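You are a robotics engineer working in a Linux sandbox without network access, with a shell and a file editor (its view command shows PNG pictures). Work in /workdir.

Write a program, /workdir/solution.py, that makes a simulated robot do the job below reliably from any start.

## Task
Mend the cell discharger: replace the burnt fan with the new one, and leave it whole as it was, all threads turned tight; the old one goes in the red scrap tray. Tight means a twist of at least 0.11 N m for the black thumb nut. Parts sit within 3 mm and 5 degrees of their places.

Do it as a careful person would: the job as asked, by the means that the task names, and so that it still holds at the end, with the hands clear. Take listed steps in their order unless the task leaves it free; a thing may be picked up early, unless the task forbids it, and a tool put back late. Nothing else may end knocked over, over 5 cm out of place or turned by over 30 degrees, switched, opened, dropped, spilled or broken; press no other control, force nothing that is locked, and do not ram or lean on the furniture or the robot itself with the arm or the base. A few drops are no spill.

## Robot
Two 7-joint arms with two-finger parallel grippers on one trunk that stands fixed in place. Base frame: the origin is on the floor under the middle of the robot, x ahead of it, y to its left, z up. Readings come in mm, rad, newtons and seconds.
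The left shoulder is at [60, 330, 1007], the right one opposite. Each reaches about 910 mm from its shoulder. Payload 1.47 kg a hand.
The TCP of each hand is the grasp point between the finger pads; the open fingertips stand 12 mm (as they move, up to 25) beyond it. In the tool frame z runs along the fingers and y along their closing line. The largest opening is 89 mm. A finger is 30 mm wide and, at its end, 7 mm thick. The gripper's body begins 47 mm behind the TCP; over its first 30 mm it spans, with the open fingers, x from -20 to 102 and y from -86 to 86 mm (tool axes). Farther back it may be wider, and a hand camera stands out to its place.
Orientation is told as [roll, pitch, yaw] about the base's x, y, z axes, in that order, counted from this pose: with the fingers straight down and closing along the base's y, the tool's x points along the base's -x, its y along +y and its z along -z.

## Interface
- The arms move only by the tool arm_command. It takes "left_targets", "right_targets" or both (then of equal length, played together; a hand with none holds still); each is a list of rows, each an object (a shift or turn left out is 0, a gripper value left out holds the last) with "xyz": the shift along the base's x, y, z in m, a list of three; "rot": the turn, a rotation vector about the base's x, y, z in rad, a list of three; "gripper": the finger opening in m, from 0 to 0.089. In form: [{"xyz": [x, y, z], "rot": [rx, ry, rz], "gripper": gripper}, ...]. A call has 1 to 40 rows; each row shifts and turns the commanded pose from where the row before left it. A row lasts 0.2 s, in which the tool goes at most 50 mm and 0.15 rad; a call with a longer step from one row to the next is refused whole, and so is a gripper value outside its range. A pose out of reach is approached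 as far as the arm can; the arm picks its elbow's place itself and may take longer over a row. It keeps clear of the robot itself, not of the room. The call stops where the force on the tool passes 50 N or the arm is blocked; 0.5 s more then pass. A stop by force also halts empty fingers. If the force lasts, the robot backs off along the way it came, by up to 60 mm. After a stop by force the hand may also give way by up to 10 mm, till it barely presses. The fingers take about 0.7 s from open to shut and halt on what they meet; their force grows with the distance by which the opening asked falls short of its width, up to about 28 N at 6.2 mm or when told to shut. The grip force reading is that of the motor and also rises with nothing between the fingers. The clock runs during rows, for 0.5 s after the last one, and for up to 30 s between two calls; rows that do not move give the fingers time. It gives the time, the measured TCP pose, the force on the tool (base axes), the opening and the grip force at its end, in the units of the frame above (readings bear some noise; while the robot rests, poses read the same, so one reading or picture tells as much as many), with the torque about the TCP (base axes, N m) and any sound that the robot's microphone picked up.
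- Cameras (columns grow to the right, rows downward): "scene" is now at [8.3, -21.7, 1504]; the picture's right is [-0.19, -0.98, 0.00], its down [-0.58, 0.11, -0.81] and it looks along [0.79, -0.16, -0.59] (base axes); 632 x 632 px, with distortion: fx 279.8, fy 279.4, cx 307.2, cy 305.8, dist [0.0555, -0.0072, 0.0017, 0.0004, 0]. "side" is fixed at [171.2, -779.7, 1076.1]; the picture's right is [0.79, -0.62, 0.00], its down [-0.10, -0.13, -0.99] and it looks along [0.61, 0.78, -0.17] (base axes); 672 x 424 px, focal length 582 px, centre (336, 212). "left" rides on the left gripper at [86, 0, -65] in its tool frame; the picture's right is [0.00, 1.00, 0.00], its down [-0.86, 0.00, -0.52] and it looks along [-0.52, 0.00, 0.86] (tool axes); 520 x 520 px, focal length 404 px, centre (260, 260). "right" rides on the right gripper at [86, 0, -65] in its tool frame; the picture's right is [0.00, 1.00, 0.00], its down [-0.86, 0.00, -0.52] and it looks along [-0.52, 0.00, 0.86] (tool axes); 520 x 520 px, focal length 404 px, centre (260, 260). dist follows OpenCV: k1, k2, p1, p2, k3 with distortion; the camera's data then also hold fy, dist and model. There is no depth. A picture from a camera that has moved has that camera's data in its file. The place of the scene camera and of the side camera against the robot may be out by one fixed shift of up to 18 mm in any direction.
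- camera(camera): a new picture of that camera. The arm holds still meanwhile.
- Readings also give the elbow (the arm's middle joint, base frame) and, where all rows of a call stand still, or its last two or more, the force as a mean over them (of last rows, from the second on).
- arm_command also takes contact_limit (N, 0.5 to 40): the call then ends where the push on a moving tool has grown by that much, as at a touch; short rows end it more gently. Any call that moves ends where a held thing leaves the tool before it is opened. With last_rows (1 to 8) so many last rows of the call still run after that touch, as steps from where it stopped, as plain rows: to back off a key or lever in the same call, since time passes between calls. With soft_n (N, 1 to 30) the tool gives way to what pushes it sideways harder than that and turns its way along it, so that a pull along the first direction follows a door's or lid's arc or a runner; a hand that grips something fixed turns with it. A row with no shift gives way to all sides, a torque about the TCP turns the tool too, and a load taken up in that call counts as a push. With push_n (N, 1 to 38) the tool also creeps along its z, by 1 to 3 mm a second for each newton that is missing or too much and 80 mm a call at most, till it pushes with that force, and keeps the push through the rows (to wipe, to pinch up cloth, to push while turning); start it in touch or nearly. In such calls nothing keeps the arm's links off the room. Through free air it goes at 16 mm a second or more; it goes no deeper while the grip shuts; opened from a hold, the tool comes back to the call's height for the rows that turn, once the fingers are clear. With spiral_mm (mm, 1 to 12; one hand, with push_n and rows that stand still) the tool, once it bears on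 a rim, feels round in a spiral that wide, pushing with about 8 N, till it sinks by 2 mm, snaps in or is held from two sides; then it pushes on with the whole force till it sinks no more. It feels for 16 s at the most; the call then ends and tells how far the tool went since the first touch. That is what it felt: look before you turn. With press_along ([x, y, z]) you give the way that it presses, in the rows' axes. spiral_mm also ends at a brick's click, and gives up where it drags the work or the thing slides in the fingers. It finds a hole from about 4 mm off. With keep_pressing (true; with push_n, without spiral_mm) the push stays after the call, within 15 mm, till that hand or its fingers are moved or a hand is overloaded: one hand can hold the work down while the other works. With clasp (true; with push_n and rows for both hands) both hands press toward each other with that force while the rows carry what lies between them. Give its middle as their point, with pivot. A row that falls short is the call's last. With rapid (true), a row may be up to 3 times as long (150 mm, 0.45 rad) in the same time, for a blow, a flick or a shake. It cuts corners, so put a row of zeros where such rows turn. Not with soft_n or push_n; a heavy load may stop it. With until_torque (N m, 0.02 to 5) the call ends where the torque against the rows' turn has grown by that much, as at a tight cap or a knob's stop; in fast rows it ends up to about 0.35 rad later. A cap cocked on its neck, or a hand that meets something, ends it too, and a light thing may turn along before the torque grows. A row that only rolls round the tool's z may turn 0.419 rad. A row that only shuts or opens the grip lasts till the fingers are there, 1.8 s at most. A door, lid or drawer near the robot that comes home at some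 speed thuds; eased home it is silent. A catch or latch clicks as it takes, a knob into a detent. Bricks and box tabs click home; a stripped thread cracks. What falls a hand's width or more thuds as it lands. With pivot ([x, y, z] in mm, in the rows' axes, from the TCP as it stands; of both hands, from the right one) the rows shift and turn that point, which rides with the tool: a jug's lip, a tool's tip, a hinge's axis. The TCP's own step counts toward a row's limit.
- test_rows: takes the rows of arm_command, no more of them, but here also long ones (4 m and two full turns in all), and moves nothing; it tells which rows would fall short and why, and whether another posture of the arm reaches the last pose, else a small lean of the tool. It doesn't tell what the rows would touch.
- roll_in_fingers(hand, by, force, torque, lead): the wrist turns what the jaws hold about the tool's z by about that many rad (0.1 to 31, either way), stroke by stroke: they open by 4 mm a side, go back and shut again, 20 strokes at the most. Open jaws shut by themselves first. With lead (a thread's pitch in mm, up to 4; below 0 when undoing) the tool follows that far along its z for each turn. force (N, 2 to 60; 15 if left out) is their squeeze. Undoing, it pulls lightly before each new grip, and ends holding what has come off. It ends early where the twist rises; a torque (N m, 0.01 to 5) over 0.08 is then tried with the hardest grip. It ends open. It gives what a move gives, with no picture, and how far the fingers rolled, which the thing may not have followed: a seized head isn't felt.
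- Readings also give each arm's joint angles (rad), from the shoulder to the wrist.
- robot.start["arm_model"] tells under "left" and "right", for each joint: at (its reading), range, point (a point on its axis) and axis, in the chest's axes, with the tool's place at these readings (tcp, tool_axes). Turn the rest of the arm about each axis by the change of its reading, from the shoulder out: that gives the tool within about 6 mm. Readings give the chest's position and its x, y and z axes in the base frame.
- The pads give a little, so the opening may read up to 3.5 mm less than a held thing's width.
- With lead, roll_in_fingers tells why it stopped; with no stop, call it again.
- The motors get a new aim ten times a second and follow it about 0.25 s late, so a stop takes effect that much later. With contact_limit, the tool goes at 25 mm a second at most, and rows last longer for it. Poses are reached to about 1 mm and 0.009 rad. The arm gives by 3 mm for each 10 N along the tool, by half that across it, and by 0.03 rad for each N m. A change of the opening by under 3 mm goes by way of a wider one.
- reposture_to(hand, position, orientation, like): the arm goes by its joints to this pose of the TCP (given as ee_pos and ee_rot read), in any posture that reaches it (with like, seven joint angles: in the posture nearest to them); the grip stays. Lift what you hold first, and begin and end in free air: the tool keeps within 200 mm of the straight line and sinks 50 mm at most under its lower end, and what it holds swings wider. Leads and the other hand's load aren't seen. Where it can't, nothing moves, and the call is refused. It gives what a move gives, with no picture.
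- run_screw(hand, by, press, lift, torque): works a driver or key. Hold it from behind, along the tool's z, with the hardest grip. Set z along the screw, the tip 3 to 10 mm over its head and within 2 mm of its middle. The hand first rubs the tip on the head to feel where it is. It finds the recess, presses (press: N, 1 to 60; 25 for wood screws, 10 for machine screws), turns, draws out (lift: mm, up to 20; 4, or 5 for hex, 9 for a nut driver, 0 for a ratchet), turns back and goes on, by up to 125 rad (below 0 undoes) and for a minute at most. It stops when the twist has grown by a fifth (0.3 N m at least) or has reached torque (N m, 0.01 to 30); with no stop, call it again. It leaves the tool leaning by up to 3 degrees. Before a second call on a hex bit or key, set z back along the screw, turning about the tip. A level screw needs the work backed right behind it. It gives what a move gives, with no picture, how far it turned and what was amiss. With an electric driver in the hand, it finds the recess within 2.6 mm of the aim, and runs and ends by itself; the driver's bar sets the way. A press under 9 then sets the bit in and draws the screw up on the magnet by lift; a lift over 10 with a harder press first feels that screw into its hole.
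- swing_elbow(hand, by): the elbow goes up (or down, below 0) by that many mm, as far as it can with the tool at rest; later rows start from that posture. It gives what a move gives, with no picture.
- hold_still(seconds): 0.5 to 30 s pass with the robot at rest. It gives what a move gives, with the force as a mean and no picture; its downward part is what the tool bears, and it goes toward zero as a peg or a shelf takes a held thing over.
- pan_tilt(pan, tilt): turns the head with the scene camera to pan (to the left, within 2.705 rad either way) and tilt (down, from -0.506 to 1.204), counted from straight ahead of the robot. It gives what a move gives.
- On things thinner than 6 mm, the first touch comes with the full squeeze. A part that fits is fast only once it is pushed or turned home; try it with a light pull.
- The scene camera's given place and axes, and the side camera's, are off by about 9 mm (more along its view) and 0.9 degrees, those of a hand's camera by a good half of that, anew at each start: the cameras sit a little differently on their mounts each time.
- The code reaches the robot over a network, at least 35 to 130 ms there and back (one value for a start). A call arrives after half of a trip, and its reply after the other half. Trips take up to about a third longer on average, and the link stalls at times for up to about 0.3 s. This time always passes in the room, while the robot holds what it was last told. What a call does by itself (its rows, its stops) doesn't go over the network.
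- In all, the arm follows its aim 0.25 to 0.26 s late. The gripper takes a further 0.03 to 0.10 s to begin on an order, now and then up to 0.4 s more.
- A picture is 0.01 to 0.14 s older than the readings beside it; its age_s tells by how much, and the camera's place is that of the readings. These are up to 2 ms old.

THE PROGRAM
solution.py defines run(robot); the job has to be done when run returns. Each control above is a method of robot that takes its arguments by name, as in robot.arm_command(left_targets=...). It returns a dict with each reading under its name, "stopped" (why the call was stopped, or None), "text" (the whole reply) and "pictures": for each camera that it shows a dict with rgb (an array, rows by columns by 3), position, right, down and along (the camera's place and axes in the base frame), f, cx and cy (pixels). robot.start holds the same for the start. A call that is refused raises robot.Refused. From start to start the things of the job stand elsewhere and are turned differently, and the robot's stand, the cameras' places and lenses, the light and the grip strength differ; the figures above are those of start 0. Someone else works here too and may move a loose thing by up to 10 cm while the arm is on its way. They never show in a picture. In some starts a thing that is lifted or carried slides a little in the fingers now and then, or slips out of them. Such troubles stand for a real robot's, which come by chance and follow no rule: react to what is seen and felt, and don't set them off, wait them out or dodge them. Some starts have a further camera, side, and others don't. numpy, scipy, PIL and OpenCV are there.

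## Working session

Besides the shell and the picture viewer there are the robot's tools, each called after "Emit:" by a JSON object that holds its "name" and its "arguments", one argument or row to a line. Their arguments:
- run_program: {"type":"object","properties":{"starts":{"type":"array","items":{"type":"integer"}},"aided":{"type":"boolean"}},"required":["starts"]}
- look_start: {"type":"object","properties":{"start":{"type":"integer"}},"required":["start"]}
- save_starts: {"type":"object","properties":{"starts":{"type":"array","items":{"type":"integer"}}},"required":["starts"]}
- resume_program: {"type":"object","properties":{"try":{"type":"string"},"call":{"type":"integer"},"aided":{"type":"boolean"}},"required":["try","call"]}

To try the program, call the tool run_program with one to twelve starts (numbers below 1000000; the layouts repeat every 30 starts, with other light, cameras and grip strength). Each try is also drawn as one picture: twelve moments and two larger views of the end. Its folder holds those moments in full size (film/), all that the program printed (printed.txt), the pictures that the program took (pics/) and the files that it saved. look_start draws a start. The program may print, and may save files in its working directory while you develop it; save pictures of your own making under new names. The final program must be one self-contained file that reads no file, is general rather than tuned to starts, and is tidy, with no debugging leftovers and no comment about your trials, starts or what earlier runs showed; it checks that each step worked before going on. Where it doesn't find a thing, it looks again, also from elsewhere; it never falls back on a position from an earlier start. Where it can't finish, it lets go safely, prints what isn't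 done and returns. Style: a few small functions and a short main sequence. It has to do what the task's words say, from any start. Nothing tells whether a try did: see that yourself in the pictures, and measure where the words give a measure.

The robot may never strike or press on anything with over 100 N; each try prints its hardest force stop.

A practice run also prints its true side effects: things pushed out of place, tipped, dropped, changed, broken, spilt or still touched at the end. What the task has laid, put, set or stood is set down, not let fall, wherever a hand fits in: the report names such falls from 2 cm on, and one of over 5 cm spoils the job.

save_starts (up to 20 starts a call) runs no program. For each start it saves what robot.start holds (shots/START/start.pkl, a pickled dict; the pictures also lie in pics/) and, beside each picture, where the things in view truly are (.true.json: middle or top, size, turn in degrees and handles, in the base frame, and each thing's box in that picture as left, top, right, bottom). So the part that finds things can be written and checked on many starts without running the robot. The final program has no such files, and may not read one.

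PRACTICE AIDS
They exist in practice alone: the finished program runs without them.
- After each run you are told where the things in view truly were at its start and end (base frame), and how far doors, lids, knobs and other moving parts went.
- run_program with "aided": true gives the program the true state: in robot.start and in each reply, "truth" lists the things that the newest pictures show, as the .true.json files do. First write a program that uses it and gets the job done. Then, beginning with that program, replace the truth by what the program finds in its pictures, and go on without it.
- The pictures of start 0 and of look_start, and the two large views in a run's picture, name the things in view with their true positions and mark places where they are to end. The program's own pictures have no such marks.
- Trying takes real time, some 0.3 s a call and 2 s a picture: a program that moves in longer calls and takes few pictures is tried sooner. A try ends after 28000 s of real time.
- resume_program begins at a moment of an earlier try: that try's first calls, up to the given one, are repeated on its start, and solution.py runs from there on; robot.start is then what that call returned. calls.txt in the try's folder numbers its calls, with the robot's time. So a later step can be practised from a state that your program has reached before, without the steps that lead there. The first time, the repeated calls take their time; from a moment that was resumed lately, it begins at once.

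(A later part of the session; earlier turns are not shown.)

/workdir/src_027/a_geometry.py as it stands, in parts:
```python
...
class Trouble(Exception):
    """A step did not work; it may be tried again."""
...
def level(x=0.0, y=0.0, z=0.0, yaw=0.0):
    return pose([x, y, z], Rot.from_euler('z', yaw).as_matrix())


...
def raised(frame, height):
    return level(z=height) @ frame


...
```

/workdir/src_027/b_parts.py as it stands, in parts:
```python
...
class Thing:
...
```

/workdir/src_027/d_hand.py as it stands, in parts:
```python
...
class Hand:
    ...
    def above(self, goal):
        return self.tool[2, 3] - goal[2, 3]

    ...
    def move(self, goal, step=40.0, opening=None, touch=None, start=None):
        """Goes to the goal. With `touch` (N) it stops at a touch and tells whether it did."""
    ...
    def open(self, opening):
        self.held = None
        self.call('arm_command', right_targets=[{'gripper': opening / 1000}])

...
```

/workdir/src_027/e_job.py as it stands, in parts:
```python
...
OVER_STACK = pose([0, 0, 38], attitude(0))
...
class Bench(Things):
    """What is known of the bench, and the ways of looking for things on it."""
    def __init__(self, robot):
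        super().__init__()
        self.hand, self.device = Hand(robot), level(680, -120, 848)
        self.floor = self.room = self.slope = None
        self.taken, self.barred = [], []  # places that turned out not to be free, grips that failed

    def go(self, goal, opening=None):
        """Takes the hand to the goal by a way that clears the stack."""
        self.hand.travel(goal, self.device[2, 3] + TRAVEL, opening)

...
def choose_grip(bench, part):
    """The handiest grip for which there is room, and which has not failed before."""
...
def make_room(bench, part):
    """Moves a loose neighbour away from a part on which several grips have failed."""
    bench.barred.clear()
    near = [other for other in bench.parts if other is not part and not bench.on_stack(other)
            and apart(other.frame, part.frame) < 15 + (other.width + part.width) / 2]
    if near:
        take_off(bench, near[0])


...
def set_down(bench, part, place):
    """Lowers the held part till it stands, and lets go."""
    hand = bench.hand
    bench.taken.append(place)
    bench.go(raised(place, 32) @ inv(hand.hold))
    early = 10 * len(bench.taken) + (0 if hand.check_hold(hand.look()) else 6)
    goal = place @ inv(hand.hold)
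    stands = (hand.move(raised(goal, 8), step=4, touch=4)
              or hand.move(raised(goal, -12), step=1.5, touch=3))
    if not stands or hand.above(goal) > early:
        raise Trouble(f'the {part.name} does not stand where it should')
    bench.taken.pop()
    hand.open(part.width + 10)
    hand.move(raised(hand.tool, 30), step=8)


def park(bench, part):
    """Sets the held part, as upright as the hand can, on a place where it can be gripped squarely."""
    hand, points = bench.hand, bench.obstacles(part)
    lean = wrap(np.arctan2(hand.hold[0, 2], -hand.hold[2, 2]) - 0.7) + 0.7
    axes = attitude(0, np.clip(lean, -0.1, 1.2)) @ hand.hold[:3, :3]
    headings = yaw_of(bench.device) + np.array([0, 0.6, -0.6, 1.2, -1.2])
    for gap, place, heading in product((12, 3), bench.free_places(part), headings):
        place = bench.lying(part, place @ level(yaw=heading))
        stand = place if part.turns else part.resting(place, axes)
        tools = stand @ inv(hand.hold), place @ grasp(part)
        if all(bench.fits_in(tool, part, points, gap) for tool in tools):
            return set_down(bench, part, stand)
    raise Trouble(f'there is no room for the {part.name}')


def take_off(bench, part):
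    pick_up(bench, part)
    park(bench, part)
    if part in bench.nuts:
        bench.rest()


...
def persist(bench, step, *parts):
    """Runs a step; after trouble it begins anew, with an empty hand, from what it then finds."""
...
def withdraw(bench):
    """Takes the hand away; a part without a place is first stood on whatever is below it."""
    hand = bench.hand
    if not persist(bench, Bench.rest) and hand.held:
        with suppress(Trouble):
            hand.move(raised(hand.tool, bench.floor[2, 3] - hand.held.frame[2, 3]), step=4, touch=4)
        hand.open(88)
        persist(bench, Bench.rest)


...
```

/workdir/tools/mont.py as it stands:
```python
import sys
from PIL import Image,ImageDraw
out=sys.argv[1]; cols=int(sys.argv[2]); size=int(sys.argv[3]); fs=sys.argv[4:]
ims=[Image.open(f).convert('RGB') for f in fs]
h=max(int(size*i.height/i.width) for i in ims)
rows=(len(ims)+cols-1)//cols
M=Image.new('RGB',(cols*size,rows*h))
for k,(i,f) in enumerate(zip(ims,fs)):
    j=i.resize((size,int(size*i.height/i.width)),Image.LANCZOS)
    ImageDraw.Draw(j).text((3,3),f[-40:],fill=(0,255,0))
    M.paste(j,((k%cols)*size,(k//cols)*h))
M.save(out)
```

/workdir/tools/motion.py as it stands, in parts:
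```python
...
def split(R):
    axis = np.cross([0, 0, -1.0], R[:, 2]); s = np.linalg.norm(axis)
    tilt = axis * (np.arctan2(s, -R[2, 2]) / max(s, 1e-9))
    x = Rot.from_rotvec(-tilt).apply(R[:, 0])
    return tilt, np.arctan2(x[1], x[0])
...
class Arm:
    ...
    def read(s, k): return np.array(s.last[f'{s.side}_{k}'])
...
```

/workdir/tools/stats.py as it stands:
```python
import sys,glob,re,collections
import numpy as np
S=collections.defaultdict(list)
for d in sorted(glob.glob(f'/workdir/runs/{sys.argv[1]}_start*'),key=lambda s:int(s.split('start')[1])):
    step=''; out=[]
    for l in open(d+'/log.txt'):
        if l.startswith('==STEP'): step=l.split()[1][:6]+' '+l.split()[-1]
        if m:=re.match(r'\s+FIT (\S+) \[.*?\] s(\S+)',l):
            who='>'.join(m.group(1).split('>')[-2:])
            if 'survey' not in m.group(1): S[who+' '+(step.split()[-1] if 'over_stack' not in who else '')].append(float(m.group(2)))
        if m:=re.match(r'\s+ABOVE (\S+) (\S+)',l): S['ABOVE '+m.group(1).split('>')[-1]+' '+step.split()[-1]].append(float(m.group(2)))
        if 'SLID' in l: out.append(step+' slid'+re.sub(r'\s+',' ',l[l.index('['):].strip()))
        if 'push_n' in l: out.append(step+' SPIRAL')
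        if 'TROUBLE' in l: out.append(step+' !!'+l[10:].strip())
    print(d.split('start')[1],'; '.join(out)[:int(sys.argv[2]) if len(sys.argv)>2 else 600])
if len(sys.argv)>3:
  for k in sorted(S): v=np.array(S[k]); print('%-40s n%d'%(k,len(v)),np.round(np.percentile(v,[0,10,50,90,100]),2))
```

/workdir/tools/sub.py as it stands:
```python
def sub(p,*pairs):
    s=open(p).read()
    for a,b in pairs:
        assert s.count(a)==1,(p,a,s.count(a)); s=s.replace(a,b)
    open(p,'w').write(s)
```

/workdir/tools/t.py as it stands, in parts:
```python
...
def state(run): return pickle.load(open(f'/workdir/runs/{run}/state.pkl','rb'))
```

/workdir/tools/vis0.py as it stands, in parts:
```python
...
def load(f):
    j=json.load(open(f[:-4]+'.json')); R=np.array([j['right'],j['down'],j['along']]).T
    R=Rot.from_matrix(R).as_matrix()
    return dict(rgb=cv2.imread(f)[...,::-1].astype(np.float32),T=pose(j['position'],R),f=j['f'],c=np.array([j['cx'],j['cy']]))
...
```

```bash
cd /workdir && cat > /tmp/room.py <<'EOF'
import sys,glob,pickle,json,time; sys.path.insert(0,'/workdir')
for f in sorted(glob.glob('/workdir/src/[a-e]_*.py')): exec(open(f).read())
class R: start={}
seen={}
for d in sorted(glob.glob('runs/02[347]_start*')+glob.glob('runs/013_start*')):
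    try: s=pickle.load(open(d+'/state.pkl','rb')); s['slope']
    except Exception: continue
    b=Bench(R); b.device,b.room,b.slope,b.floor=s['device'],s['room'],s['slope'],s['floor']; b.fan.frame,b.tray.frame=s['fan'],s['tray']
    for p in b.parts[:-1]: p.frame=b.device@p.seat
    def set_down(b,part,place): part.frame=place
    def pick_up(b,part):
        grip=choose_grip(b,part); b.barred.clear(); b.hand.hold=inv(grip)
    b.rest=lambda:None; n=0
    try:
        for p in b.parts[:4]: take_off(b,p); n+=1
        for k in range(3):
            p=Thing('x',56,8,(),[],[],level(),depth=7.2); p.frame=b.device.copy(); b.parts.append(p); take_off(b,p); n+=1
    except Trouble as t: pass
    seen.setdefault(int(d.split('start')[1])%30,[]).append(n-4)
print(sorted(seen.items()))
EOF
time python /tmp/room.py
```

```text
[(0, [3, 3]), (1, [2]), (2, [3, 3]), (3, [3, 3]), (4, [3]), (5, [3, 3]), (6, [3]), (7, [3]), (8, [3, 3]), (9, [3]), (10, [3, 3]), (11, [3]), (12, [2, 2]), (13, [3, 3]), (14, [3, 3]), (15, [3, 3]), (16, [3]), (17, [3]), (18, [3, 3]), (19, [3]), (20, [3, 2]), (21, [3, 3]), (22, [3]), (23, [3]), (24, [3, 3]), (25, [3, 3]), (26, [3]), (27, [3, 3]), (28, [3, 3]), (29, [2, 3])]
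real	0m10.819s
user	0m8.748s
sys	0m2.035s
```

```bash
cd /workdir && cat > /tmp/p.py <<'EOF'
import sys; sys.path.insert(0,'tools')
from sub import sub
sub('src/e_job.py',
("""        self.taken, self.barred = [], []  # places that turned out not to be free, grips that failed
""","""        self.taken, self.barred = [], []  # places and grips that were tried for the part at hand
"""),
("""    bench.barred.clear()


def take(""","""    bench.taken, bench.barred = [], []


def take("""),
("""    bench.taken.pop()
""",""),
("""    raise Trouble(f'there is no room for the {part.name}')
""","""    bench.taken.clear()
    raise Trouble(f'there is no room for the {part.name}')
"""),
("""a part without a place is first stood on whatever is below it.\"\"\"
    hand = bench.hand
    if not persist(bench, Bench.rest) and hand.held:
        with suppress(Trouble):
            hand.move(raised(hand.tool, bench.floor[2, 3] - hand.held.frame[2, 3]), step=4, touch=4)
""","""a part without a place is first stood on whatever is beside the device.\"\"\"
    hand = bench.hand
    if not persist(bench, Bench.rest) and hand.held:
        with suppress(Trouble):
            bench.go(bench.device @ level(y=-130) @ OVER_STACK)
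        with suppress(Trouble):
            hand.move(raised(hand.tool, 15 - hand.above(bench.floor)), step=4, touch=4)
"""))
EOF
python /tmp/p.py; tools/build.sh full; rm -rf src_028; cp -r src src_028
```

```text
1099 solution.py
```

Emit:
{"name": "run_program", "arguments": {
  "starts": [210,240,241,247,252,256,257,259,260,262,263,266]
}}

```text
start 210: the program ran to its end; ended at 1295 s after 362 calls; force stops 0; side effects: none; picture: runs/028_start210/film.png
truly, at the start (base frame, mm): cell discharger middle [678.0, -58.0, 798.0], turned -95.0 degrees; new fan middle [793.0, -269.0, 750.0], turned 75.0 degrees; dust filter middle [676.0, -83.0, 836.0], turned -95.0 degrees; fan guard middle [676.0, -83.0, 844.0], turned -95.0 degrees; black thumb nut middle [658.0, -61.0, 855.0], turned -95.0 degrees; black thumb nut middle [694.0, -104.0, 855.0], turned -95.0 degrees; burnt fan middle [676.0, -83.0, 822.0], turned -95.0 degrees; scrap top [703.0, 132.0, 744.0], turned -68.0 degrees
truly, at the end (base frame, mm): cell discharger middle [677.0, -58.0, 798.0], turned -95.0 degrees; new fan middle [675.0, -83.0, 822.0], turned -95.0 degrees; dust filter middle [675.0, -83.0, 836.0], turned -95.0 degrees; fan guard middle [675.0, -83.0, 844.0], turned -95.0 degrees; black thumb nut middle [657.0, -61.0, 855.0], turned 14.0 degrees; black thumb nut middle [693.0, -105.0, 855.0], turned -13.0 degrees; burnt fan middle [705.0, 134.0, 754.0], turned -54.0 degrees; scrap top [703.0, 132.0, 744.0], turned -68.0 degrees; discharger leaflet middle [949.0, -267.0, 873.0], turned -90.0 degrees
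put_on: the new fan is not as it was seen

start 240: the program ran to its end; ended at 1304 s after 405 calls; force stops 0; side effects: none; picture: runs/028_start240/film.png
truly, at the start (base frame, mm): cell discharger middle [678.0, -58.0, 798.0], turned -95.0 degrees; new fan middle [793.0, -269.0, 750.0], turned 75.0 degrees; dust filter middle [676.0, -83.0, 836.0], turned -95.0 degrees; fan guard middle [676.0, -83.0, 844.0], turned -95.0 degrees; black thumb nut middle [658.0, -61.0, 855.0], turned -95.0 degrees; black thumb nut middle [694.0, -104.0, 855.0], turned -95.0 degrees; burnt fan middle [676.0, -83.0, 822.0], turned -95.0 degrees; scrap top [703.0, 132.0, 744.0], turned -68.0 degrees; red scrap tray middle [703.0, 132.0, 754.0], turned -68.0 degrees
truly, at the end (base frame, mm): cell discharger middle [677.0, -58.0, 798.0], turned -95.0 degrees; new fan middle [675.0, -84.0, 822.0], turned -95.0 degrees; dust filter middle [675.0, -83.0, 836.0], turned -95.0 degrees; fan guard middle [675.0, -84.0, 844.0], turned -95.0 degrees; black thumb nut middle [657.0, -62.0, 855.0], turned 45.0 degrees; black thumb nut middle [693.0, -105.0, 855.0], turned -15.0 degrees; burnt fan middle [705.0, 134.0, 754.0], turned -54.0 degrees; scrap top [703.0, 132.0, 744.0], turned -68.0 degrees; discharger leaflet middle [949.0, -267.0, 873.0], turned -90.0 degrees
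take_off: the fan guard left the fingers
take_off: the dust filter left the fingers

start 241: the program ran to its end; ended at 1236 s after 372 calls; force stops 0; side effects: none; picture: runs/028_start241/film.png
truly, at the start (base frame, mm): cell discharger middle [703.0, -94.0, 798.0], turned -94.0 degrees; new fan middle [730.0, -284.0, 750.0], turned -132.0 degrees; dust filter middle [701.0, -119.0, 836.0], turned -94.0 degrees; fan guard middle [701.0, -119.0, 844.0], turned -94.0 degrees; black thumb nut middle [682.0, -98.0, 855.0], turned -94.0 degrees; black thumb nut middle [719.0, -141.0, 855.0], turned -94.0 degrees; burnt fan middle [701.0, -119.0, 822.0], turned -94.0 degrees; scrap top [739.0, 125.0, 744.0], turned -75.0 degrees
truly, at the end (base frame, mm): cell discharger middle [702.0, -95.0, 798.0], turned -94.0 degrees; new fan middle [700.0, -120.0, 822.0], turned -95.0 degrees; dust filter middle [700.0, -120.0, 836.0], turned -94.0 degrees; fan guard middle [700.0, -120.0, 844.0], turned -94.0 degrees; black thumb nut middle [681.0, -99.0, 855.0], turned -14.0 degrees; black thumb nut middle [718.0, -142.0, 855.0], turned 48.0 degrees; burnt fan middle [741.0, 126.0, 754.0], turned -56.0 degrees; scrap top [739.0, 125.0, 744.0], turned -75.0 degrees

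start 247: the program ran to its end; ended at 1279 s after 386 calls; force stops 0; side effects: none; picture: runs/028_start247/film.png
truly, at the start (base frame, mm): cell discharger middle [684.0, -139.0, 798.0], turned -86.0 degrees; new fan middle [656.0, -365.0, 750.0], turned -168.0 degrees; dust filter middle [686.0, -164.0, 836.0], turned -86.0 degrees; fan guard middle [686.0, -164.0, 844.0], turned -86.0 degrees; black thumb nut middle [665.0, -146.0, 855.0], turned -86.0 degrees; black thumb nut middle [707.0, -183.0, 855.0], turned -86.0 degrees; burnt fan middle [686.0, -164.0, 822.0], turned -86.0 degrees; scrap top [721.0, 45.0, 744.0], turned -89.0 degrees; red scrap tray middle [721.0, 45.0, 754.0], turned -89.0 degrees
truly, at the end (base frame, mm): cell discharger middle [682.0, -141.0, 798.0], turned -85.0 degrees; new fan middle [685.0, -166.0, 822.0], turned -85.0 degrees; dust filter middle [684.0, -166.0, 836.0], turned -85.0 degrees; fan guard middle [684.0, -166.0, 844.0], turned -85.0 degrees; black thumb nut middle [663.0, -148.0, 855.0], turned 0.0 degrees; black thumb nut middle [706.0, -184.0, 855.0], turned -133.0 degrees; burnt fan middle [722.0, 46.0, 754.0], turned -61.0 degrees; scrap top [721.0, 45.0, 744.0], turned -89.0 degrees; red scrap tray middle [721.0, 45.0, 754.0], turned -89.0 degrees; discharger leaflet middle [949.0, -367.0, 873.0], turned -90.0 degrees
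take_off: the fan guard left the fingers
put_on: the new fan is not as it was seen

start 252: the program ran to its end; ended at 1389 s after 429 calls; force stops 0; side effects: none; picture: runs/028_start252/film.png
truly, at the start (base frame, mm): cell discharger middle [712.0, -94.0, 798.0], turned -104.0 degrees; new fan middle [694.0, -298.0, 750.0], turned -95.0 degrees; dust filter middle [706.0, -118.0, 836.0], turned -104.0 degrees; fan guard middle [706.0, -118.0, 844.0], turned -104.0 degrees; black thumb nut middle [691.0, -94.0, 855.0], turned -104.0 degrees; black thumb nut middle [720.0, -142.0, 855.0], turned -104.0 degrees; burnt fan middle [706.0, -118.0, 822.0], turned -104.0 degrees; scrap top [758.0, 85.0, 744.0], turned -95.0 degrees; red scrap tray middle [758.0, 85.0, 754.0], turned -95.0 degrees
truly, at the end (base frame, mm): cell discharger middle [704.0, -97.0, 798.0], turned -102.0 degrees; new fan middle [699.0, -122.0, 822.0], turned -102.0 degrees; dust filter middle [699.0, -121.0, 836.0], turned -102.0 degrees; fan guard middle [699.0, -122.0, 844.0], turned -102.0 degrees; black thumb nut middle [683.0, -98.0, 855.0], turned 63.0 degrees; black thumb nut middle [714.0, -145.0, 855.0], turned 27.0 degrees; burnt fan middle [760.0, 87.0, 754.0], turned -59.0 degrees; scrap top [758.0, 85.0, 744.0], turned -95.0 degrees
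take_off: the dust filter left the fingers
screw_on: the thumb nut is not as it was seen

start 256: the program ran to its end; ended at 1235 s after 350 calls; force stops 0; side effects: none; picture: runs/028_start256/film.png
truly, at the start (base frame, mm): cell discharger middle [673.0, -104.0, 798.0], turned -96.0 degrees; new fan middle [711.0, -247.0, 750.0], turned -178.0 degrees; dust filter middle [670.0, -128.0, 836.0], turned -96.0 degrees; fan guard middle [670.0, -128.0, 844.0], turned -96.0 degrees; black thumb nut middle [653.0, -106.0, 855.0], turned -96.0 degrees; black thumb nut middle [688.0, -151.0, 855.0], turned -96.0 degrees; burnt fan middle [670.0, -128.0, 822.0], turned -96.0 degrees; scrap top [686.0, 91.0, 744.0], turned -97.0 degrees; red scrap tray middle [686.0, 91.0, 754.0], turned -97.0 degrees
truly, at the end (base frame, mm): cell discharger middle [671.0, -108.0, 798.0], turned -96.0 degrees; new fan middle [669.0, -133.0, 822.0], turned -97.0 degrees; dust filter middle [668.0, -134.0, 836.0], turned -97.0 degrees; fan guard middle [669.0, -133.0, 844.0], turned -97.0 degrees; black thumb nut middle [651.0, -111.0, 855.0], turned -17.0 degrees; black thumb nut middle [686.0, -155.0, 855.0], turned 48.0 degrees; burnt fan middle [688.0, 92.0, 754.0], turned -56.0 degrees; scrap top [686.0, 91.0, 744.0], turned -97.0 degrees; discharger leaflet middle [899.0, -317.0, 873.0], turned -90.0 degrees; red scrap tray middle [686.0, 91.0, 754.0], turned -97.0 degrees

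start 257: the program ran to its end; ended at 1487 s after 501 calls; force stops 0; side effects: none; picture: runs/028_start257/film.png
truly, at the start (base frame, mm): cell discharger middle [633.0, -17.0, 798.0], turned -95.0 degrees; new fan middle [671.0, -176.0, 750.0], turned 109.0 degrees; dust filter middle [631.0, -42.0, 836.0], turned -95.0 degrees; fan guard middle [631.0, -42.0, 844.0], turned -95.0 degrees; black thumb nut middle [613.0, -20.0, 855.0], turned -95.0 degrees; black thumb nut middle [649.0, -64.0, 855.0], turned -95.0 degrees; burnt fan middle [631.0, -42.0, 822.0], turned -95.0 degrees; scrap top [659.0, 175.0, 744.0], turned -82.0 degrees; red scrap tray middle [659.0, 175.0, 754.0], turned -82.0 degrees
truly, at the end (base frame, mm): cell discharger middle [632.0, -42.0, 798.0], turned -100.0 degrees; new fan middle [628.0, -66.0, 822.0], turned -100.0 degrees; dust filter middle [629.0, -67.0, 836.0], turned -100.0 degrees; fan guard middle [629.0, -67.0, 844.0], turned -100.0 degrees; black thumb nut middle [612.0, -44.0, 855.0], turned 57.0 degrees; black thumb nut middle [644.0, -90.0, 855.0], turned 33.0 degrees; burnt fan middle [664.0, 178.0, 754.0], turned -50.0 degrees; scrap top [659.0, 175.0, 744.0], turned -82.0 degrees; discharger leaflet middle [899.0, -267.0, 873.0], turned -90.0 degrees
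put_on: the fan guard does not go onto the studs
put_on: the fan guard does not go onto the studs

start 259: the program ran to its end; ended at 1324 s after 382 calls; force stops 0; side effects: none; picture: runs/028_start259/film.png
truly, at the start (base frame, mm): cell discharger middle [648.0, -128.0, 798.0], turned -85.0 degrees; new fan middle [684.0, -365.0, 750.0], turned 69.0 degrees; dust filter middle [650.0, -153.0, 836.0], turned -85.0 degrees; fan guard middle [650.0, -153.0, 844.0], turned -85.0 degrees; black thumb nut middle [629.0, -135.0, 855.0], turned -85.0 degrees; black thumb nut middle [672.0, -171.0, 855.0], turned -85.0 degrees; burnt fan middle [650.0, -153.0, 822.0], turned -85.0 degrees; scrap top [670.0, 35.0, 744.0], turned -93.0 degrees; red scrap tray middle [670.0, 35.0, 754.0], turned -93.0 degrees
truly, at the end (base frame, mm): cell discharger middle [646.0, -132.0, 798.0], turned -84.0 degrees; new fan middle [648.0, -157.0, 822.0], turned -85.0 degrees; dust filter middle [649.0, -157.0, 836.0], turned -85.0 degrees; fan guard middle [649.0, -157.0, 844.0], turned -84.0 degrees; black thumb nut middle [627.0, -139.0, 855.0], turned 57.0 degrees; black thumb nut middle [671.0, -175.0, 855.0], turned -133.0 degrees; burnt fan middle [671.0, 36.0, 754.0], turned -59.0 degrees; scrap top [670.0, 35.0, 744.0], turned -93.0 degrees; discharger leaflet middle [899.0, -367.0, 873.0], turned -90.0 degrees; red scrap tray middle [670.0, 35.0, 754.0], turned -93.0 degrees; new carbon filter middle [881.0, -86.0, 745.0], turned 20.0 degrees

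start 260: the program ran to its end; ended at 1443 s after 453 calls; force stops 0; side effects: none; picture: runs/028_start260/film.png
truly, at the start (base frame, mm): cell discharger middle [681.0, -77.0, 798.0], turned -59.0 degrees; new fan middle [768.0, -264.0, 750.0], turned 88.0 degrees; dust filter middle [694.0, -98.0, 836.0], turned -59.0 degrees; fan guard middle [694.0, -98.0, 844.0], turned -59.0 degrees; black thumb nut middle [666.0, -92.0, 855.0], turned -59.0 degrees; black thumb nut middle [721.0, -105.0, 855.0], turned -59.0 degrees; burnt fan middle [694.0, -98.0, 822.0], turned -59.0 degrees; scrap top [719.0, 139.0, 744.0], turned -125.0 degrees; red scrap tray middle [719.0, 139.0, 754.0], turned -125.0 degrees
truly, at the end (base frame, mm): cell discharger middle [682.0, -80.0, 798.0], turned -60.0 degrees; new fan middle [695.0, -101.0, 822.0], turned -60.0 degrees; dust filter middle [695.0, -101.0, 836.0], turned -60.0 degrees; fan guard middle [695.0, -101.0, 844.0], turned -60.0 degrees; black thumb nut middle [667.0, -94.0, 855.0], turned -154.0 degrees; black thumb nut middle [722.0, -109.0, 855.0], turned 54.0 degrees; burnt fan middle [722.0, 140.0, 754.0], turned -55.0 degrees; scrap top [719.0, 139.0, 744.0], turned -125.0 degrees; discharger leaflet middle [949.0, -267.0, 873.0], turned -90.0 degrees
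put_on: the fan guard left the fingers

start 262: the program ran to its end; ended at 1345 s after 382 calls; force stops 0; side effects: none; picture: runs/028_start262/film.png
truly, at the start (base frame, mm): cell discharger middle [673.0, -114.0, 798.0], turned -56.0 degrees; new fan middle [677.0, -319.0, 750.0], turned 126.0 degrees; dust filter middle [688.0, -135.0, 836.0], turned -56.0 degrees; fan guard middle [688.0, -135.0, 844.0], turned -56.0 degrees; black thumb nut middle [660.0, -129.0, 855.0], turned -56.0 degrees; black thumb nut middle [715.0, -140.0, 855.0], turned -56.0 degrees; burnt fan middle [688.0, -135.0, 822.0], turned -56.0 degrees; scrap top [689.0, 114.0, 744.0], turned -94.0 degrees
truly, at the end (base frame, mm): cell discharger middle [672.0, -118.0, 798.0], turned -57.0 degrees; new fan middle [686.0, -139.0, 822.0], turned -57.0 degrees; dust filter middle [686.0, -139.0, 836.0], turned -57.0 degrees; fan guard middle [686.0, -139.0, 844.0], turned -57.0 degrees; black thumb nut middle [658.0, -133.0, 855.0], turned -113.0 degrees; black thumb nut middle [713.0, -145.0, 855.0], turned -83.0 degrees; burnt fan middle [691.0, 116.0, 754.0], turned -55.0 degrees; scrap top [689.0, 114.0, 744.0], turned -94.0 degrees; discharger leaflet middle [889.0, -272.0, 873.0], turned -90.0 degrees
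put_on: the dust filter left the fingers

start 263: the program ran to its end; ended at 1214 s after 337 calls; force stops 0; side effects: none; picture: runs/028_start263/film.png
truly, at the start (base frame, mm): cell discharger middle [681.0, -144.0, 798.0], turned -66.0 degrees; new fan middle [689.0, -335.0, 750.0], turned -129.0 degrees; dust filter middle [691.0, -167.0, 836.0], turned -66.0 degrees; fan guard middle [691.0, -167.0, 844.0], turned -66.0 degrees; black thumb nut middle [665.0, -157.0, 855.0], turned -66.0 degrees; black thumb nut middle [718.0, -177.0, 855.0], turned -66.0 degrees; burnt fan middle [691.0, -167.0, 822.0], turned -66.0 degrees; scrap top [672.0, 63.0, 744.0], turned -112.0 degrees; discharger leaflet middle [949.0, -367.0, 873.0], turned -90.0 degrees
truly, at the end (base frame, mm): cell discharger middle [680.0, -147.0, 798.0], turned -67.0 degrees; new fan middle [691.0, -170.0, 822.0], turned -68.0 degrees; dust filter middle [691.0, -170.0, 836.0], turned -68.0 degrees; fan guard middle [691.0, -170.0, 844.0], turned -68.0 degrees; black thumb nut middle [664.0, -159.0, 855.0], turned -104.0 degrees; black thumb nut middle [716.0, -180.0, 855.0], turned -122.0 degrees; burnt fan middle [674.0, 65.0, 754.0], turned -57.0 degrees; scrap top [672.0, 63.0, 744.0], turned -112.0 degrees; red scrap tray middle [672.0, 63.0, 754.0], turned -112.0 degrees; discharger leaflet middle [949.0, -367.0, 873.0], turned -90.0 degrees

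start 266: the program ran to its end; ended at 1228 s after 337 calls; force stops 0; side effects: none; picture: runs/028_start266/film.png
truly, at the start (base frame, mm): cell discharger middle [689.0, -107.0, 798.0], turned -68.0 degrees; new fan middle [564.0, -203.0, 750.0], turned 3.0 degrees; dust filter middle [699.0, -131.0, 836.0], turned -68.0 degrees; fan guard middle [699.0, -131.0, 844.0], turned -68.0 degrees; black thumb nut middle [673.0, -119.0, 855.0], turned -68.0 degrees; black thumb nut middle [725.0, -142.0, 855.0], turned -68.0 degrees; burnt fan middle [699.0, -131.0, 822.0], turned -68.0 degrees; scrap top [605.0, 94.0, 744.0], turned -103.0 degrees; red scrap tray middle [605.0, 94.0, 754.0], turned -103.0 degrees
truly, at the end (base frame, mm): cell discharger middle [689.0, -108.0, 798.0], turned -69.0 degrees; new fan middle [698.0, -132.0, 822.0], turned -69.0 degrees; dust filter middle [698.0, -132.0, 836.0], turned -69.0 degrees; fan guard middle [698.0, -132.0, 844.0], turned -69.0 degrees; black thumb nut middle [672.0, -120.0, 855.0], turned -167.0 degrees; black thumb nut middle [724.0, -143.0, 855.0], turned -97.0 degrees; burnt fan middle [607.0, 96.0, 754.0], turned -52.0 degrees; scrap top [605.0, 94.0, 744.0], turned -103.0 degrees; discharger leaflet middle [899.0, -317.0, 873.0], turned -90.0 degrees; red scrap tray middle [605.0, 94.0, 754.0], turned -103.0 degrees
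```

```bash
cd /workdir && grep "SKEW" runs/028_start257/log.txt; awk '/STEP put_on new fan/{p=1} /STEP screw_on/{p=0} p' runs/028_start257/log.txt | grep -v "settle\|go>travel\|rest>" | cut -c1-250 | head -120
```

```text
   SKEW [-6.65  8.72  5.77  0.52  0.27  0.72] label [ -0.1   75.02 -61.     0.     0.     0.06]
==STEP put_on new fan
#164 find>search>look_down_on>look_from PIC53 [ 562.2  -201.96  919.06]
   FIT take>pick_up>find>search [ 670.78 -175.86  760.34    0.      0.   -160.65] s0.92 [0.3, 0.21, 0.21]
   FIT take>pick_up>find>search [ 670.78 -175.86  760.34    0.      0.   -160.65] s0.92 [0.3, 0.21, 0.21]
   FIT take>pick_up>find>search [ 670.78 -175.86  760.34    0.      0.   -160.65] s0.92 [0.3, 0.21, 0.21]
#167 put_on>take>pick_up>hover PIC54 [ 672.07 -179.31  793.81]
   FIT take>pick_up>hover>refit [ 670.98 -175.64  760.34    0.      0.   -160.6 ] s1.00 []
#171 take>pick_up>close_in>move contact_limit=4 [672.3, -175.2, 764.4] [-0.007, 0.004, 1.913] F [1.1, -0.1, -0.4] o 63.9 j -0.0 0.0 1.5 t 626.7
#177 put_on>take>pick_up>shut_on [670.1, -173.1, 766.2] [-0.007, 0.004, 1.913] F [0.3, -0.1, -0.3] o 50.2 j -0.0 0.0 1.5 t 630.7
#178 put_on>take>pick_up PIC60 [ 670.57 -175.5   764.91]
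   FIT put_on>take>pick_up [ 671.18 -175.71  760.34    0.      0.   -160.34] s0.62 []
#179 put_on>take>pick_up>move [670.7, -172.8, 774.5] [-0.007, 0.004, 1.913] F [-0.1, 0.1, -0.6] o 50.2 j -0.0 0.0 1.5 t 632.6
#183 put_on>take>park>set_down PIC61 [ 650.17 -361.18  796.46]
   FIT park>set_down>check_hold>refit [ 649.73 -360.76  791.93   -0.17   -0.32   -5.18] s0.60 [0.6, 0.48, 0.48]
#184 take>park>set_down>move contact_limit=4 [650.8, -363.0, 772.6] [-0.002, -0.002, -1.662] F [0.8, -1.0, 0.0] o 50.2 j 0.4 -0.3 -1.3 t 648.0
#185 take>park>set_down>move contact_limit=3 [651.4, -362.7, 766.1] [-0.003, -0.002, -1.662] F [0.9, 0.7, 0.1] o 50.2 j 0.4 -0.3 -1.3 t 650.0 stopped in row 7 (right hand): touch
   ABOVE put_on>take>park>set_down 1.2
#186 take>park>set_down>open [651.4, -362.7, 766.1] [-0.003, -0.002, -1.662] F [0.3, 0.3, 0.0] o 60.0 j 0.4 -0.3 -1.3 t 651.0
#187 take>park>set_down>move [651.0, -362.8, 796.9] [-0.002, -0.002, -1.662] F [0.1, -0.5, 0.0] o 60.5 j 0.4 -0.3 -1.3 t 652.7
#190 find>search>look_down_on>look_from PIC62 [ 543.09 -355.98  917.72]
   FIT take>pick_up>find>search [ 651.28 -360.36  760.34    0.      0.     -5.34] s1.00 [0.23, 0.18, 0.15]
   FIT take>pick_up>find>search [ 651.28 -360.36  760.34    0.      0.     -5.34] s1.00 [0.23, 0.18, 0.15]
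   FIT take>pick_up>find>search [ 651.28 -360.36  760.34    0.      0.     -5.34] s1.00 [0.23, 0.18, 0.15]
#193 put_on>take>pick_up>hover PIC63 [ 652.94 -360.39  794.17]
   FIT take>pick_up>hover>refit [ 650.98 -360.27  760.34    0.      0.     -5.29] s1.00 []
#197 take>pick_up>close_in>move contact_limit=4 [650.8, -360.4, 764.2] [0.002, -0.002, 3.046] F [0.3, -0.3, 0.1] o 64.4 j 0.3 -0.3 0.2 t 675.7
#203 put_on>take>pick_up>shut_on [648.9, -359.4, 766.7] [0.002, 0.0, 3.046] F [-0.4, 0.4, 0.0] o 50.2 j 0.3 -0.3 0.2 t 679.9
#204 put_on>take>pick_up PIC69 [ 650.77 -360.04  765.03]
   FIT put_on>take>pick_up [ 651.74 -359.63  760.34    0.      0.     -5.51] s0.62 []
#205 put_on>take>pick_up>move [648.9, -360.6, 774.7] [0.002, 0.0, 3.046] F [-0.6, -0.1, -0.2] o 50.2 j 0.3 -0.3 0.2 t 681.8
#209 put_on>slip_on>over_stack>look_from PIC70 [632.16 -42.07 884.75]
   FIT put_on>slip_on>over_stack [637.42  32.29 787.34   0.     0.    -5.3 ] s1.00 []
   DEVICE [630.5  -42.41 848.34   0.     0.    -5.36]
   FIT put_on>slip_on>check_hold>refit [632.86 -41.96 876.09  -0.48   1.67  -5.15] s0.47 [0.47, 0.47, 0.41]
   SLID new fan [-0.23 -0.32 -3.96 -0.47  1.66  0.35]
#210 put_on>slip_on>move [628.9, -42.2, 887.7] [-0.011, 0.03, 3.046] F [0.6, 0.5, -1.4] o 50.2 j 0.4 -0.3 0.7 t 691.7
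#221 put_on>slip_on>move contact_limit=3 [628.2, -42.1, 867.1] [-0.009, 0.022, 3.047] F [-2.9, -0.4, 0.6] o 50.2 j 0.4 -0.3 0.7 t 701.8 stopped in row 17 (right hand): touch
#222 put_on>slip_on PIC76 [630.08 -42.5  865.78]
   FIT put_on>slip_on>check_hold>refit [631.   -42.31 857.13   0.1    0.28  -4.97] s0.64 [0.64, 0.48, 0.48]
   ABOVE put_on>slip_on 26.1
#223 put_on>slip_on push_n=8 [625.8, -45.7, 841.4] [-0.005, 0.042, 3.033] F [5.1, 4.6, 6.2] o 50.2 j 0.4 -0.3 0.8 t 722.2 the right tool went since the first touch: [-2.1, -4.0, -0.5]
#224 put_on>slip_on PIC77 [627.62 -46.11 840.22]
   FIT put_on>slip_on>check_hold>refit [628.7  -45.98 831.81  -0.14  -0.78  -5.78] s0.63 [0.63, 0.47, 0.47]
   ABOVE put_on>slip_on 0.4
#225 put_on>slip_on>open [625.9, -45.7, 841.3] [-0.003, 0.042, 3.033] F [0.8, -0.4, 0.7] o 62.2 j 0.4 -0.3 0.8 t 724.0
#226 put_on>move [622.0, -48.8, 864.2] [0.002, 0.033, 3.04] F [-1.1, -0.7, 0.6] o 62.2 j 0.4 -0.3 0.7 t 725.8
#230 put_on>seated>over_stack>look_from PIC78 [632.96 -43.24 884.43]
   FIT put_on>seated>over_stack [636.5   29.06 787.34   0.     0.    -5.29] s1.00 []
   DEVICE [629.6  -45.64 848.34   0.     0.    -5.35]
   FIT put_on>seated [629.4  -45.93 832.34   0.     0.    -5.99] s0.92 []
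==STEP put_on dust filter
#232 find>search>look_down_on>look_from PIC79 [ 473.57 -299.35  918.55]
   FIT take>pick_up>find>search [ 584.29 -293.41  748.34    0.      0.     -5.37] s1.00 [0.12, 0.11, 0.04]
   FIT take>pick_up>find>search [ 584.29 -293.41  748.34    0.      0.     -5.37] s1.00 [0.12, 0.11, 0.04]
   FIT take>pick_up>find>search [ 584.29 -293.41  748.34    0.      0.     -5.37] s1.00 [0.12, 0.11, 0.04]
#235 put_on>take>pick_up>hover PIC80 [ 584.31 -293.31  781.34]
   FIT take>pick_up>hover>refit [ 584.52 -293.08  748.34    0.      0.     -5.27] s1.00 []
#239 take>pick_up>close_in>move contact_limit=4 [585.2, -292.6, 763.9] [0.0, -0.002, 3.046] F [0.8, -0.1, -1.1] o 66.7 j 0.1 -0.1 0.2 t 746.8
#245 put_on>take>pick_up>shut_on [583.0, -292.5, 765.1] [0.0, -0.002, 3.046] F [-1.0, 0.6, 0.3] o 52.8 j 0.1 -0.1 0.2 t 750.8
#246 put_on>take>pick_up PIC86 [ 585.14 -293.04  763.69]
   FIT put_on>take>pick_up [ 584.62 -292.75  748.34    0.      0.     -5.68] s1.00 []
#247 put_on>take>pick_up>move [583.0, -293.8, 773.6] [0.0, -0.002, 3.046] F [-0.4, -0.5, -0.3] o 52.8 j 0.1 -0.1 0.2 t 752.6
#251 put_on>slip_on>over_stack>look_from PIC87 [631.31 -45.42 883.12]
   FIT put_on>slip_on>over_stack [636.3   29.14 787.34   0.     0.    -5.32] s1.00 []
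   DEVICE [629.36 -45.56 848.34   0.     0.    -5.38]
   FIT put_on>slip_on>check_hold>refit [630.79 -45.12 867.81   0.02   0.02  -5.68] s1.00 [1.0, 0.05]
#252 put_on>slip_on>move [630.3, -45.7, 883.3] [0.0, -0.002, 3.046] F [-0.7, -0.4, 0.1] o 52.8 j 0.3 -0.2 0.7 t 761.8
#262 put_on>slip_on>move contact_limit=3 [628.5, -45.5, 857.2] [0.0, -0.002, 3.052] F [-0.2, 0.0, 0.4] o 52.8 j 0.3 -0.2 0.7 t 771.4 stopped in row 20 (right hand): touch
#263 put_on>slip_on PIC93 [630.55 -45.86 855.72]
   FIT put_on>slip_on>check_hold>refit [630.03 -45.58 840.42  -0.     0.02  -5.2 ] s0.94 [0.94, 0.05]
   ABOVE put_on>slip_on 1.5
#264 put_on>slip_on push_n=8 [628.0, -51.5, 856.8] [0.0, 0.004, 3.037] F [-5.1, -2.1, 8.9] o 52.8 j 0.2 -0.2 0.7 t 788.8 the right tool went since the first touch: [-0.6, -6.1, -0.2]
#265 put_on>slip_on PIC94 [629.98 -52.05 855.29]
   FIT put_on>slip_on>check_hold>refit [629.55 -51.76 840.26   0.01  -0.34  -6.1 ] s0.94 [0.94, 0.05]
   ABOVE put_on>slip_on 1.1
#266 put_on>slip_on>open [627.8, -51.4, 856.8] [0.0, 0.004, 3.037] F [0.5, -0.3, -0.1] o 64.7 j 0.2 -0.2 0.7 t 790.4
#267 put_on>move [627.6, -52.6, 881.1] [0.0, 0.003, 3.053] F [0.4, 0.1, 0.0] o 64.7 j 0.3 -0.2 0.6 t 792.2
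#270 put_on>seated>over_stack>look_from PIC95 [632.06 -46.   885.4 ]
   FIT put_on>seated>over_stack [636.    23.56 787.34   0.     0.    -5.35] s1.00 []
   DEVICE [629.02 -51.13 848.34   0.     0.    -5.41]
   FIT put_on>seated [629.29 -51.49 840.34   0.     0.    -6.12] s0.94 []
==STEP put_on fan guard
#272 find>search>look_down_on>look_from PIC96 [ 594.09 -284.69  920.02]
   FIT take>pick_up>find>search [ 703.1  -273.39  748.34    0.      0.     -5.15] s0.96 []
   FIT take>pick_up>find>search [ 703.1  -273.39  748.34    0.      0.     -5.15] s0.96 []
   FIT take>pick_up>find>search [ 703.1  -273.39  748.34    0.      0.     -5.15] s0.96 []
#275 put_on>take>pick_up>hover PIC97 [ 704.95 -274.35  782.14]
   FIT take>pick_up>hover>refit [ 703.17 -273.67  748.34    0.      0.     -5.08] s1.00 []
#279 take>pick_up>close_in>move contact_limit=4 [703.0, -274.1, 763.0] [0.003, 0.003, 3.049] F [0.6, 0.2, 0.4] o 70.0 j 0.1 -0.1 0.2 t 810.1
#285 put_on>take>pick_up>shut_on [701.0, -273.3, 763.7] [0.003, 0.003, 3.049] F [-0.9, -0.2, -0.1] o 56.0 j 0.1 -0.1 0.2 t 814.1
#286 put_on>take>pick_up PIC103 [ 702.84 -273.56  762.45]
   FIT put_on>take>pick_up [ 703.15 -273.36  748.34    0.      0.     -5.13] s0.94 []
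#287 put_on>take>pick_up>move [700.9, -273.0, 773.0] [0.003, 0.003, 3.049] F [-0.9, -0.2, -0.2] o 56.0 j 0.1 -0.1 0.2 t 816.0
#291 put_on>slip_on>over_stack>look_from PIC104 [630.87 -51.17 885.1 ]
   FIT put_on>slip_on>over_stack [636.08  23.47 787.34   0.     0.    -5.33] s1.00 []
   DEVICE [629.13 -51.23 848.34   0.     0.    -5.39]
   FIT put_on>slip_on>check_hold>refit [631.19 -50.98 871.    -0.01  -0.03  -5.13] s0.95 [0.13, 0.13]
#292 put_on>slip_on>move [628.5, -51.0, 881.6] [0.003, 0.002, 3.049] F [-0.8, 0.4, 0.3] o 56.0 j 0.2 -0.1 0.6 t 825.0
#303 put_on>slip_on>move contact_limit=3 [627.7, -50.9, 877.5] [0.003, 0.002, 3.049] F [0.0, 0.1, -0.4] o 56.0 j 0.2 -0.1 0.6 t 833.3 stopped in row 7 (right hand): touch
#304 put_on>slip_on PIC110 [629.7  -51.63 876.1 ]
   FIT put_on>slip_on>check_hold>refit [630.01 -51.44 861.99  -0.01   0.03  -5.15] s0.95 [0.15, 0.14]
   ABOVE put_on>slip_on 15.1
#305 put_on>slip_on push_n=8 [626.4, -53.0, 864.1] [-0.002, 0.005, 3.049] F [-3.8, 9.3, 7.9] o 56.0 j 0.2 -0.1 0.6 t 851.9 the right tool went since the first touch: [-1.0, -2.2, 0.0]
#306 put_on>slip_on PIC111 [628.35 -53.65 862.4 ]
   FIT put_on>slip_on>check_hold>refit [628.71 -53.38 848.49   0.3   -0.16  -5.12] s0.91 [0.15, 0.13]
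   ABOVE put_on>slip_on 1.7
   ABOVE put_on>slip_on -17.3
#307 put_on>slip_on>move [629.3, -64.3, 882.4] [0.004, 0.005, 3.044] F [0.9, 0.2, -0.8] o 56.0 j 0.2 -0.1 0.6 t 855.5
!!TROUBLE the fan guard does not go onto the studs
#312 park>set_down PIC112 [ 701.57 -272.88  796.94]
   FIT park>set_down>check_hold>refit [ 701.87 -272.61  783.01    0.32    0.06   -5.54] s0.92 [0.11, 0.08]
#313 park>set_down>move contact_limit=4 [700.6, -272.9, 769.0] [-0.002, 0.002, 3.042] F [0.8, -0.2, -0.7] o 56.0 j -0.0 0.0 0.2 t 870.5
#314 park>set_down>move contact_limit=3 [702.1, -272.0, 763.9] [-0.002, 0.002, 3.042] F [0.1, -0.1, 0.8] o 56.0 j -0.0 0.0 0.2 t 872.5 stopped in row 7 (right hand): touch
   ABOVE park>set_down 1.5
#315 park>set_down>open [701.1, -272.3, 764.1] [-0.002, 0.002, 3.042] F [0.0, -0.6, -0.7] o 65.8 j -0.0 0.0 0.2 t 873.5
#316 park>set_down>move [700.8, -272.5, 793.7] [-0.002, 0.002, 3.042] F [-0.1, -0.2, 0.6] o 65.8 j -0.0 0.0 0.2 t 875.3
#319 find>search>look_down_on>look_from PIC113 [ 595.51 -282.32  919.73]
   FIT take>pick_up>find>search [ 703.56 -272.7   748.34    0.      0.     -5.62] s0.96 []
   FIT take>pick_up>find>search [ 703.56 -272.7   748.34    0.      0.     -5.62] s0.96 []
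   FIT take>pick_up>find>search [ 703.56 -272.7   748.34    0.      0.     -5.62] s0.96 []
```

```bash
cd /workdir && python tools/stats.py 028 700; cat tools/pics.sh; sed -n 1,40p tools/t.py
```

```text
210 take_o nut slid[ 0.01 0. 1.57 0. 0. -0. ]; put_on fan !!the new fan is not as it was seen
240 take_o nut slid[-0. 0. -0.74 -0. 0. 0. ]; take_o guard !!the fan guard left the fingers; take_o filter !!the dust filter left the fingers
241 take_o nut slid[ 0.01 0. 1.03 0. 0. -0. ]; take_o nut slid[-0. 0. 0.62 -0. 0. 0. ]; put_on fan slid[-0. -0. -1.13 -0. 0. 0. ]; put_on filter SPIRAL
247 take_o nut slid[ 0. -0. 1.26 0. 0. 0. ]; take_o guard !!the fan guard left the fingers; put_on fan !!the new fan is not as it was seen; put_on filter SPIRAL
252 take_o nut slid[-0. 0. -0.98 0. 0. 0. ]; take_o guard slid[-0. -0. -2.68 0. 0. -0. ]; take_o filter !!the dust filter left the fingers; take_o filter slid[-0. 0. -2.49 -0. 0. -0. ]; put_on fan SPIRAL; put_on filter SPIRAL; screw_ nut !!the thumb nut is not as it was seen
256 take_o nut slid[-0. 0. -0.79 -0. 0. -0. ]; take_o nut slid[ 0.01 -0. -0.67 0. 0. 0. ]; put_on fan SPIRAL; put_on filter SPIRAL
257 take_o nut slid[-2.62 0.14 1.24 0.44 1.35 -0. ]; take_o nut slid[-2.15 0.06 -0.32 0.85 -0.19 -0. ]; put_on fan slid[-0.23 -0.32 -3.96 -0.47 1.66 0.35]; put_on fan SPIRAL; put_on filter SPIRAL; put_on guard SPIRAL; put_on guard !!the fan guard does not go onto the studs; put_on guard SPIRAL; put_on guard !!the fan guard does not go onto the studs; put_on guard SPIRAL; screw_ nut SPIRAL; screw_ nut SPIRAL
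259 take_o nut slid[ 0. 0.01 -1.4 0. 0. -0. ]; take_o nut slid[-0. -0. -1.03 -0. 0. -0. ]; put_on filter SPIRAL; put_on guard SPIRAL; screw_ nut SPIRAL
260 take_o nut slid[-0.01 -0.01 -2.27 -0. 0. -0. ]; put_on guard !!the fan guard left the fingers; put_on guard slid[-0.01 0. -4.51 -0. 0. -0. ]; put_on guard SPIRAL; screw_ nut slid[ 0.01 0. 3.21 -0. 0. -0. ]; screw_ nut SPIRAL
262 take_o nut slid[-0. -0. -0.91 -0. 0. -0. ]; take_o nut slid[ 0. -0. -0.59 -0. 0. 0. ]; put_on fan slid[ 0.01 -0. -6.92 -0. 0. 0. ]; put_on filter !!the dust filter left the fingers; put_on filter SPIRAL; put_on guard SPIRAL
263 take_o nut slid[-0.01 -0. -0.83 -0. 0. 0. ]; take_o guard slid[-0. 0. -4.53 0. 0. -0. ]; put_on guard SPIRAL
266 take_o nut slid[ 0. -0. 0.86 -0. 0. -0. ]; take_o nut slid[-0.94 0.09 -0.96 0.38 3.29 0.02]
#!/bin/bash
# pics.sh run cols size k1 k2 ...
r=$1; c=$2; s=$3; shift 3; F=($(ls /workdir/runs/$r/pics/*_right.png)); A=""
for k in "$@"; do A="$A ${F[$k]}"; done
python /workdir/tools/mont.py /workdir/v/a.png $c $s $A
import json,glob,pickle,time,sys,os
for f in sorted(glob.glob('/workdir/src/[a-c]_*.py')): exec(open(f).read())
np.set_printoptions(precision=2,suppress=True,linewidth=200)
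def pic(f):
    j=json.load(open(f[:-4]+'.json')); j['rgb']=cv2.imread(f)[...,::-1]; return j
def show(T): return np.r_[T[:3,3],Rot.from_matrix(T[:3,:3]).as_euler('xyz',degrees=True)]
K=Things(); nuts,guard,screen,burnt,fan=K.nuts,K.guard,K.filter,K.burnt,K.fan
def draw(v,part,T,sc=2):
    im=cv2.resize(v.rgb[...,::-1].astype('uint8'),None,fx=sc,fy=sc,interpolation=cv2.INTER_CUBIC)
    p,q,a,w=trace(v,part,T,.8)
    for u,k in zip(v.pixels(T,p),w): cv2.circle(im,tuple(int(x) for x in (u+.5)*sc),1,(0,255,0) if k>.3 else (0,0,255),-1)
    return im
def nth(run,k): return sorted(glob.glob(f'/workdir/runs/{run}/pics/*_right.png'))[k]
def state(run): return pickle.load(open(f'/workdir/runs/{run}/state.pkl','rb'))
```

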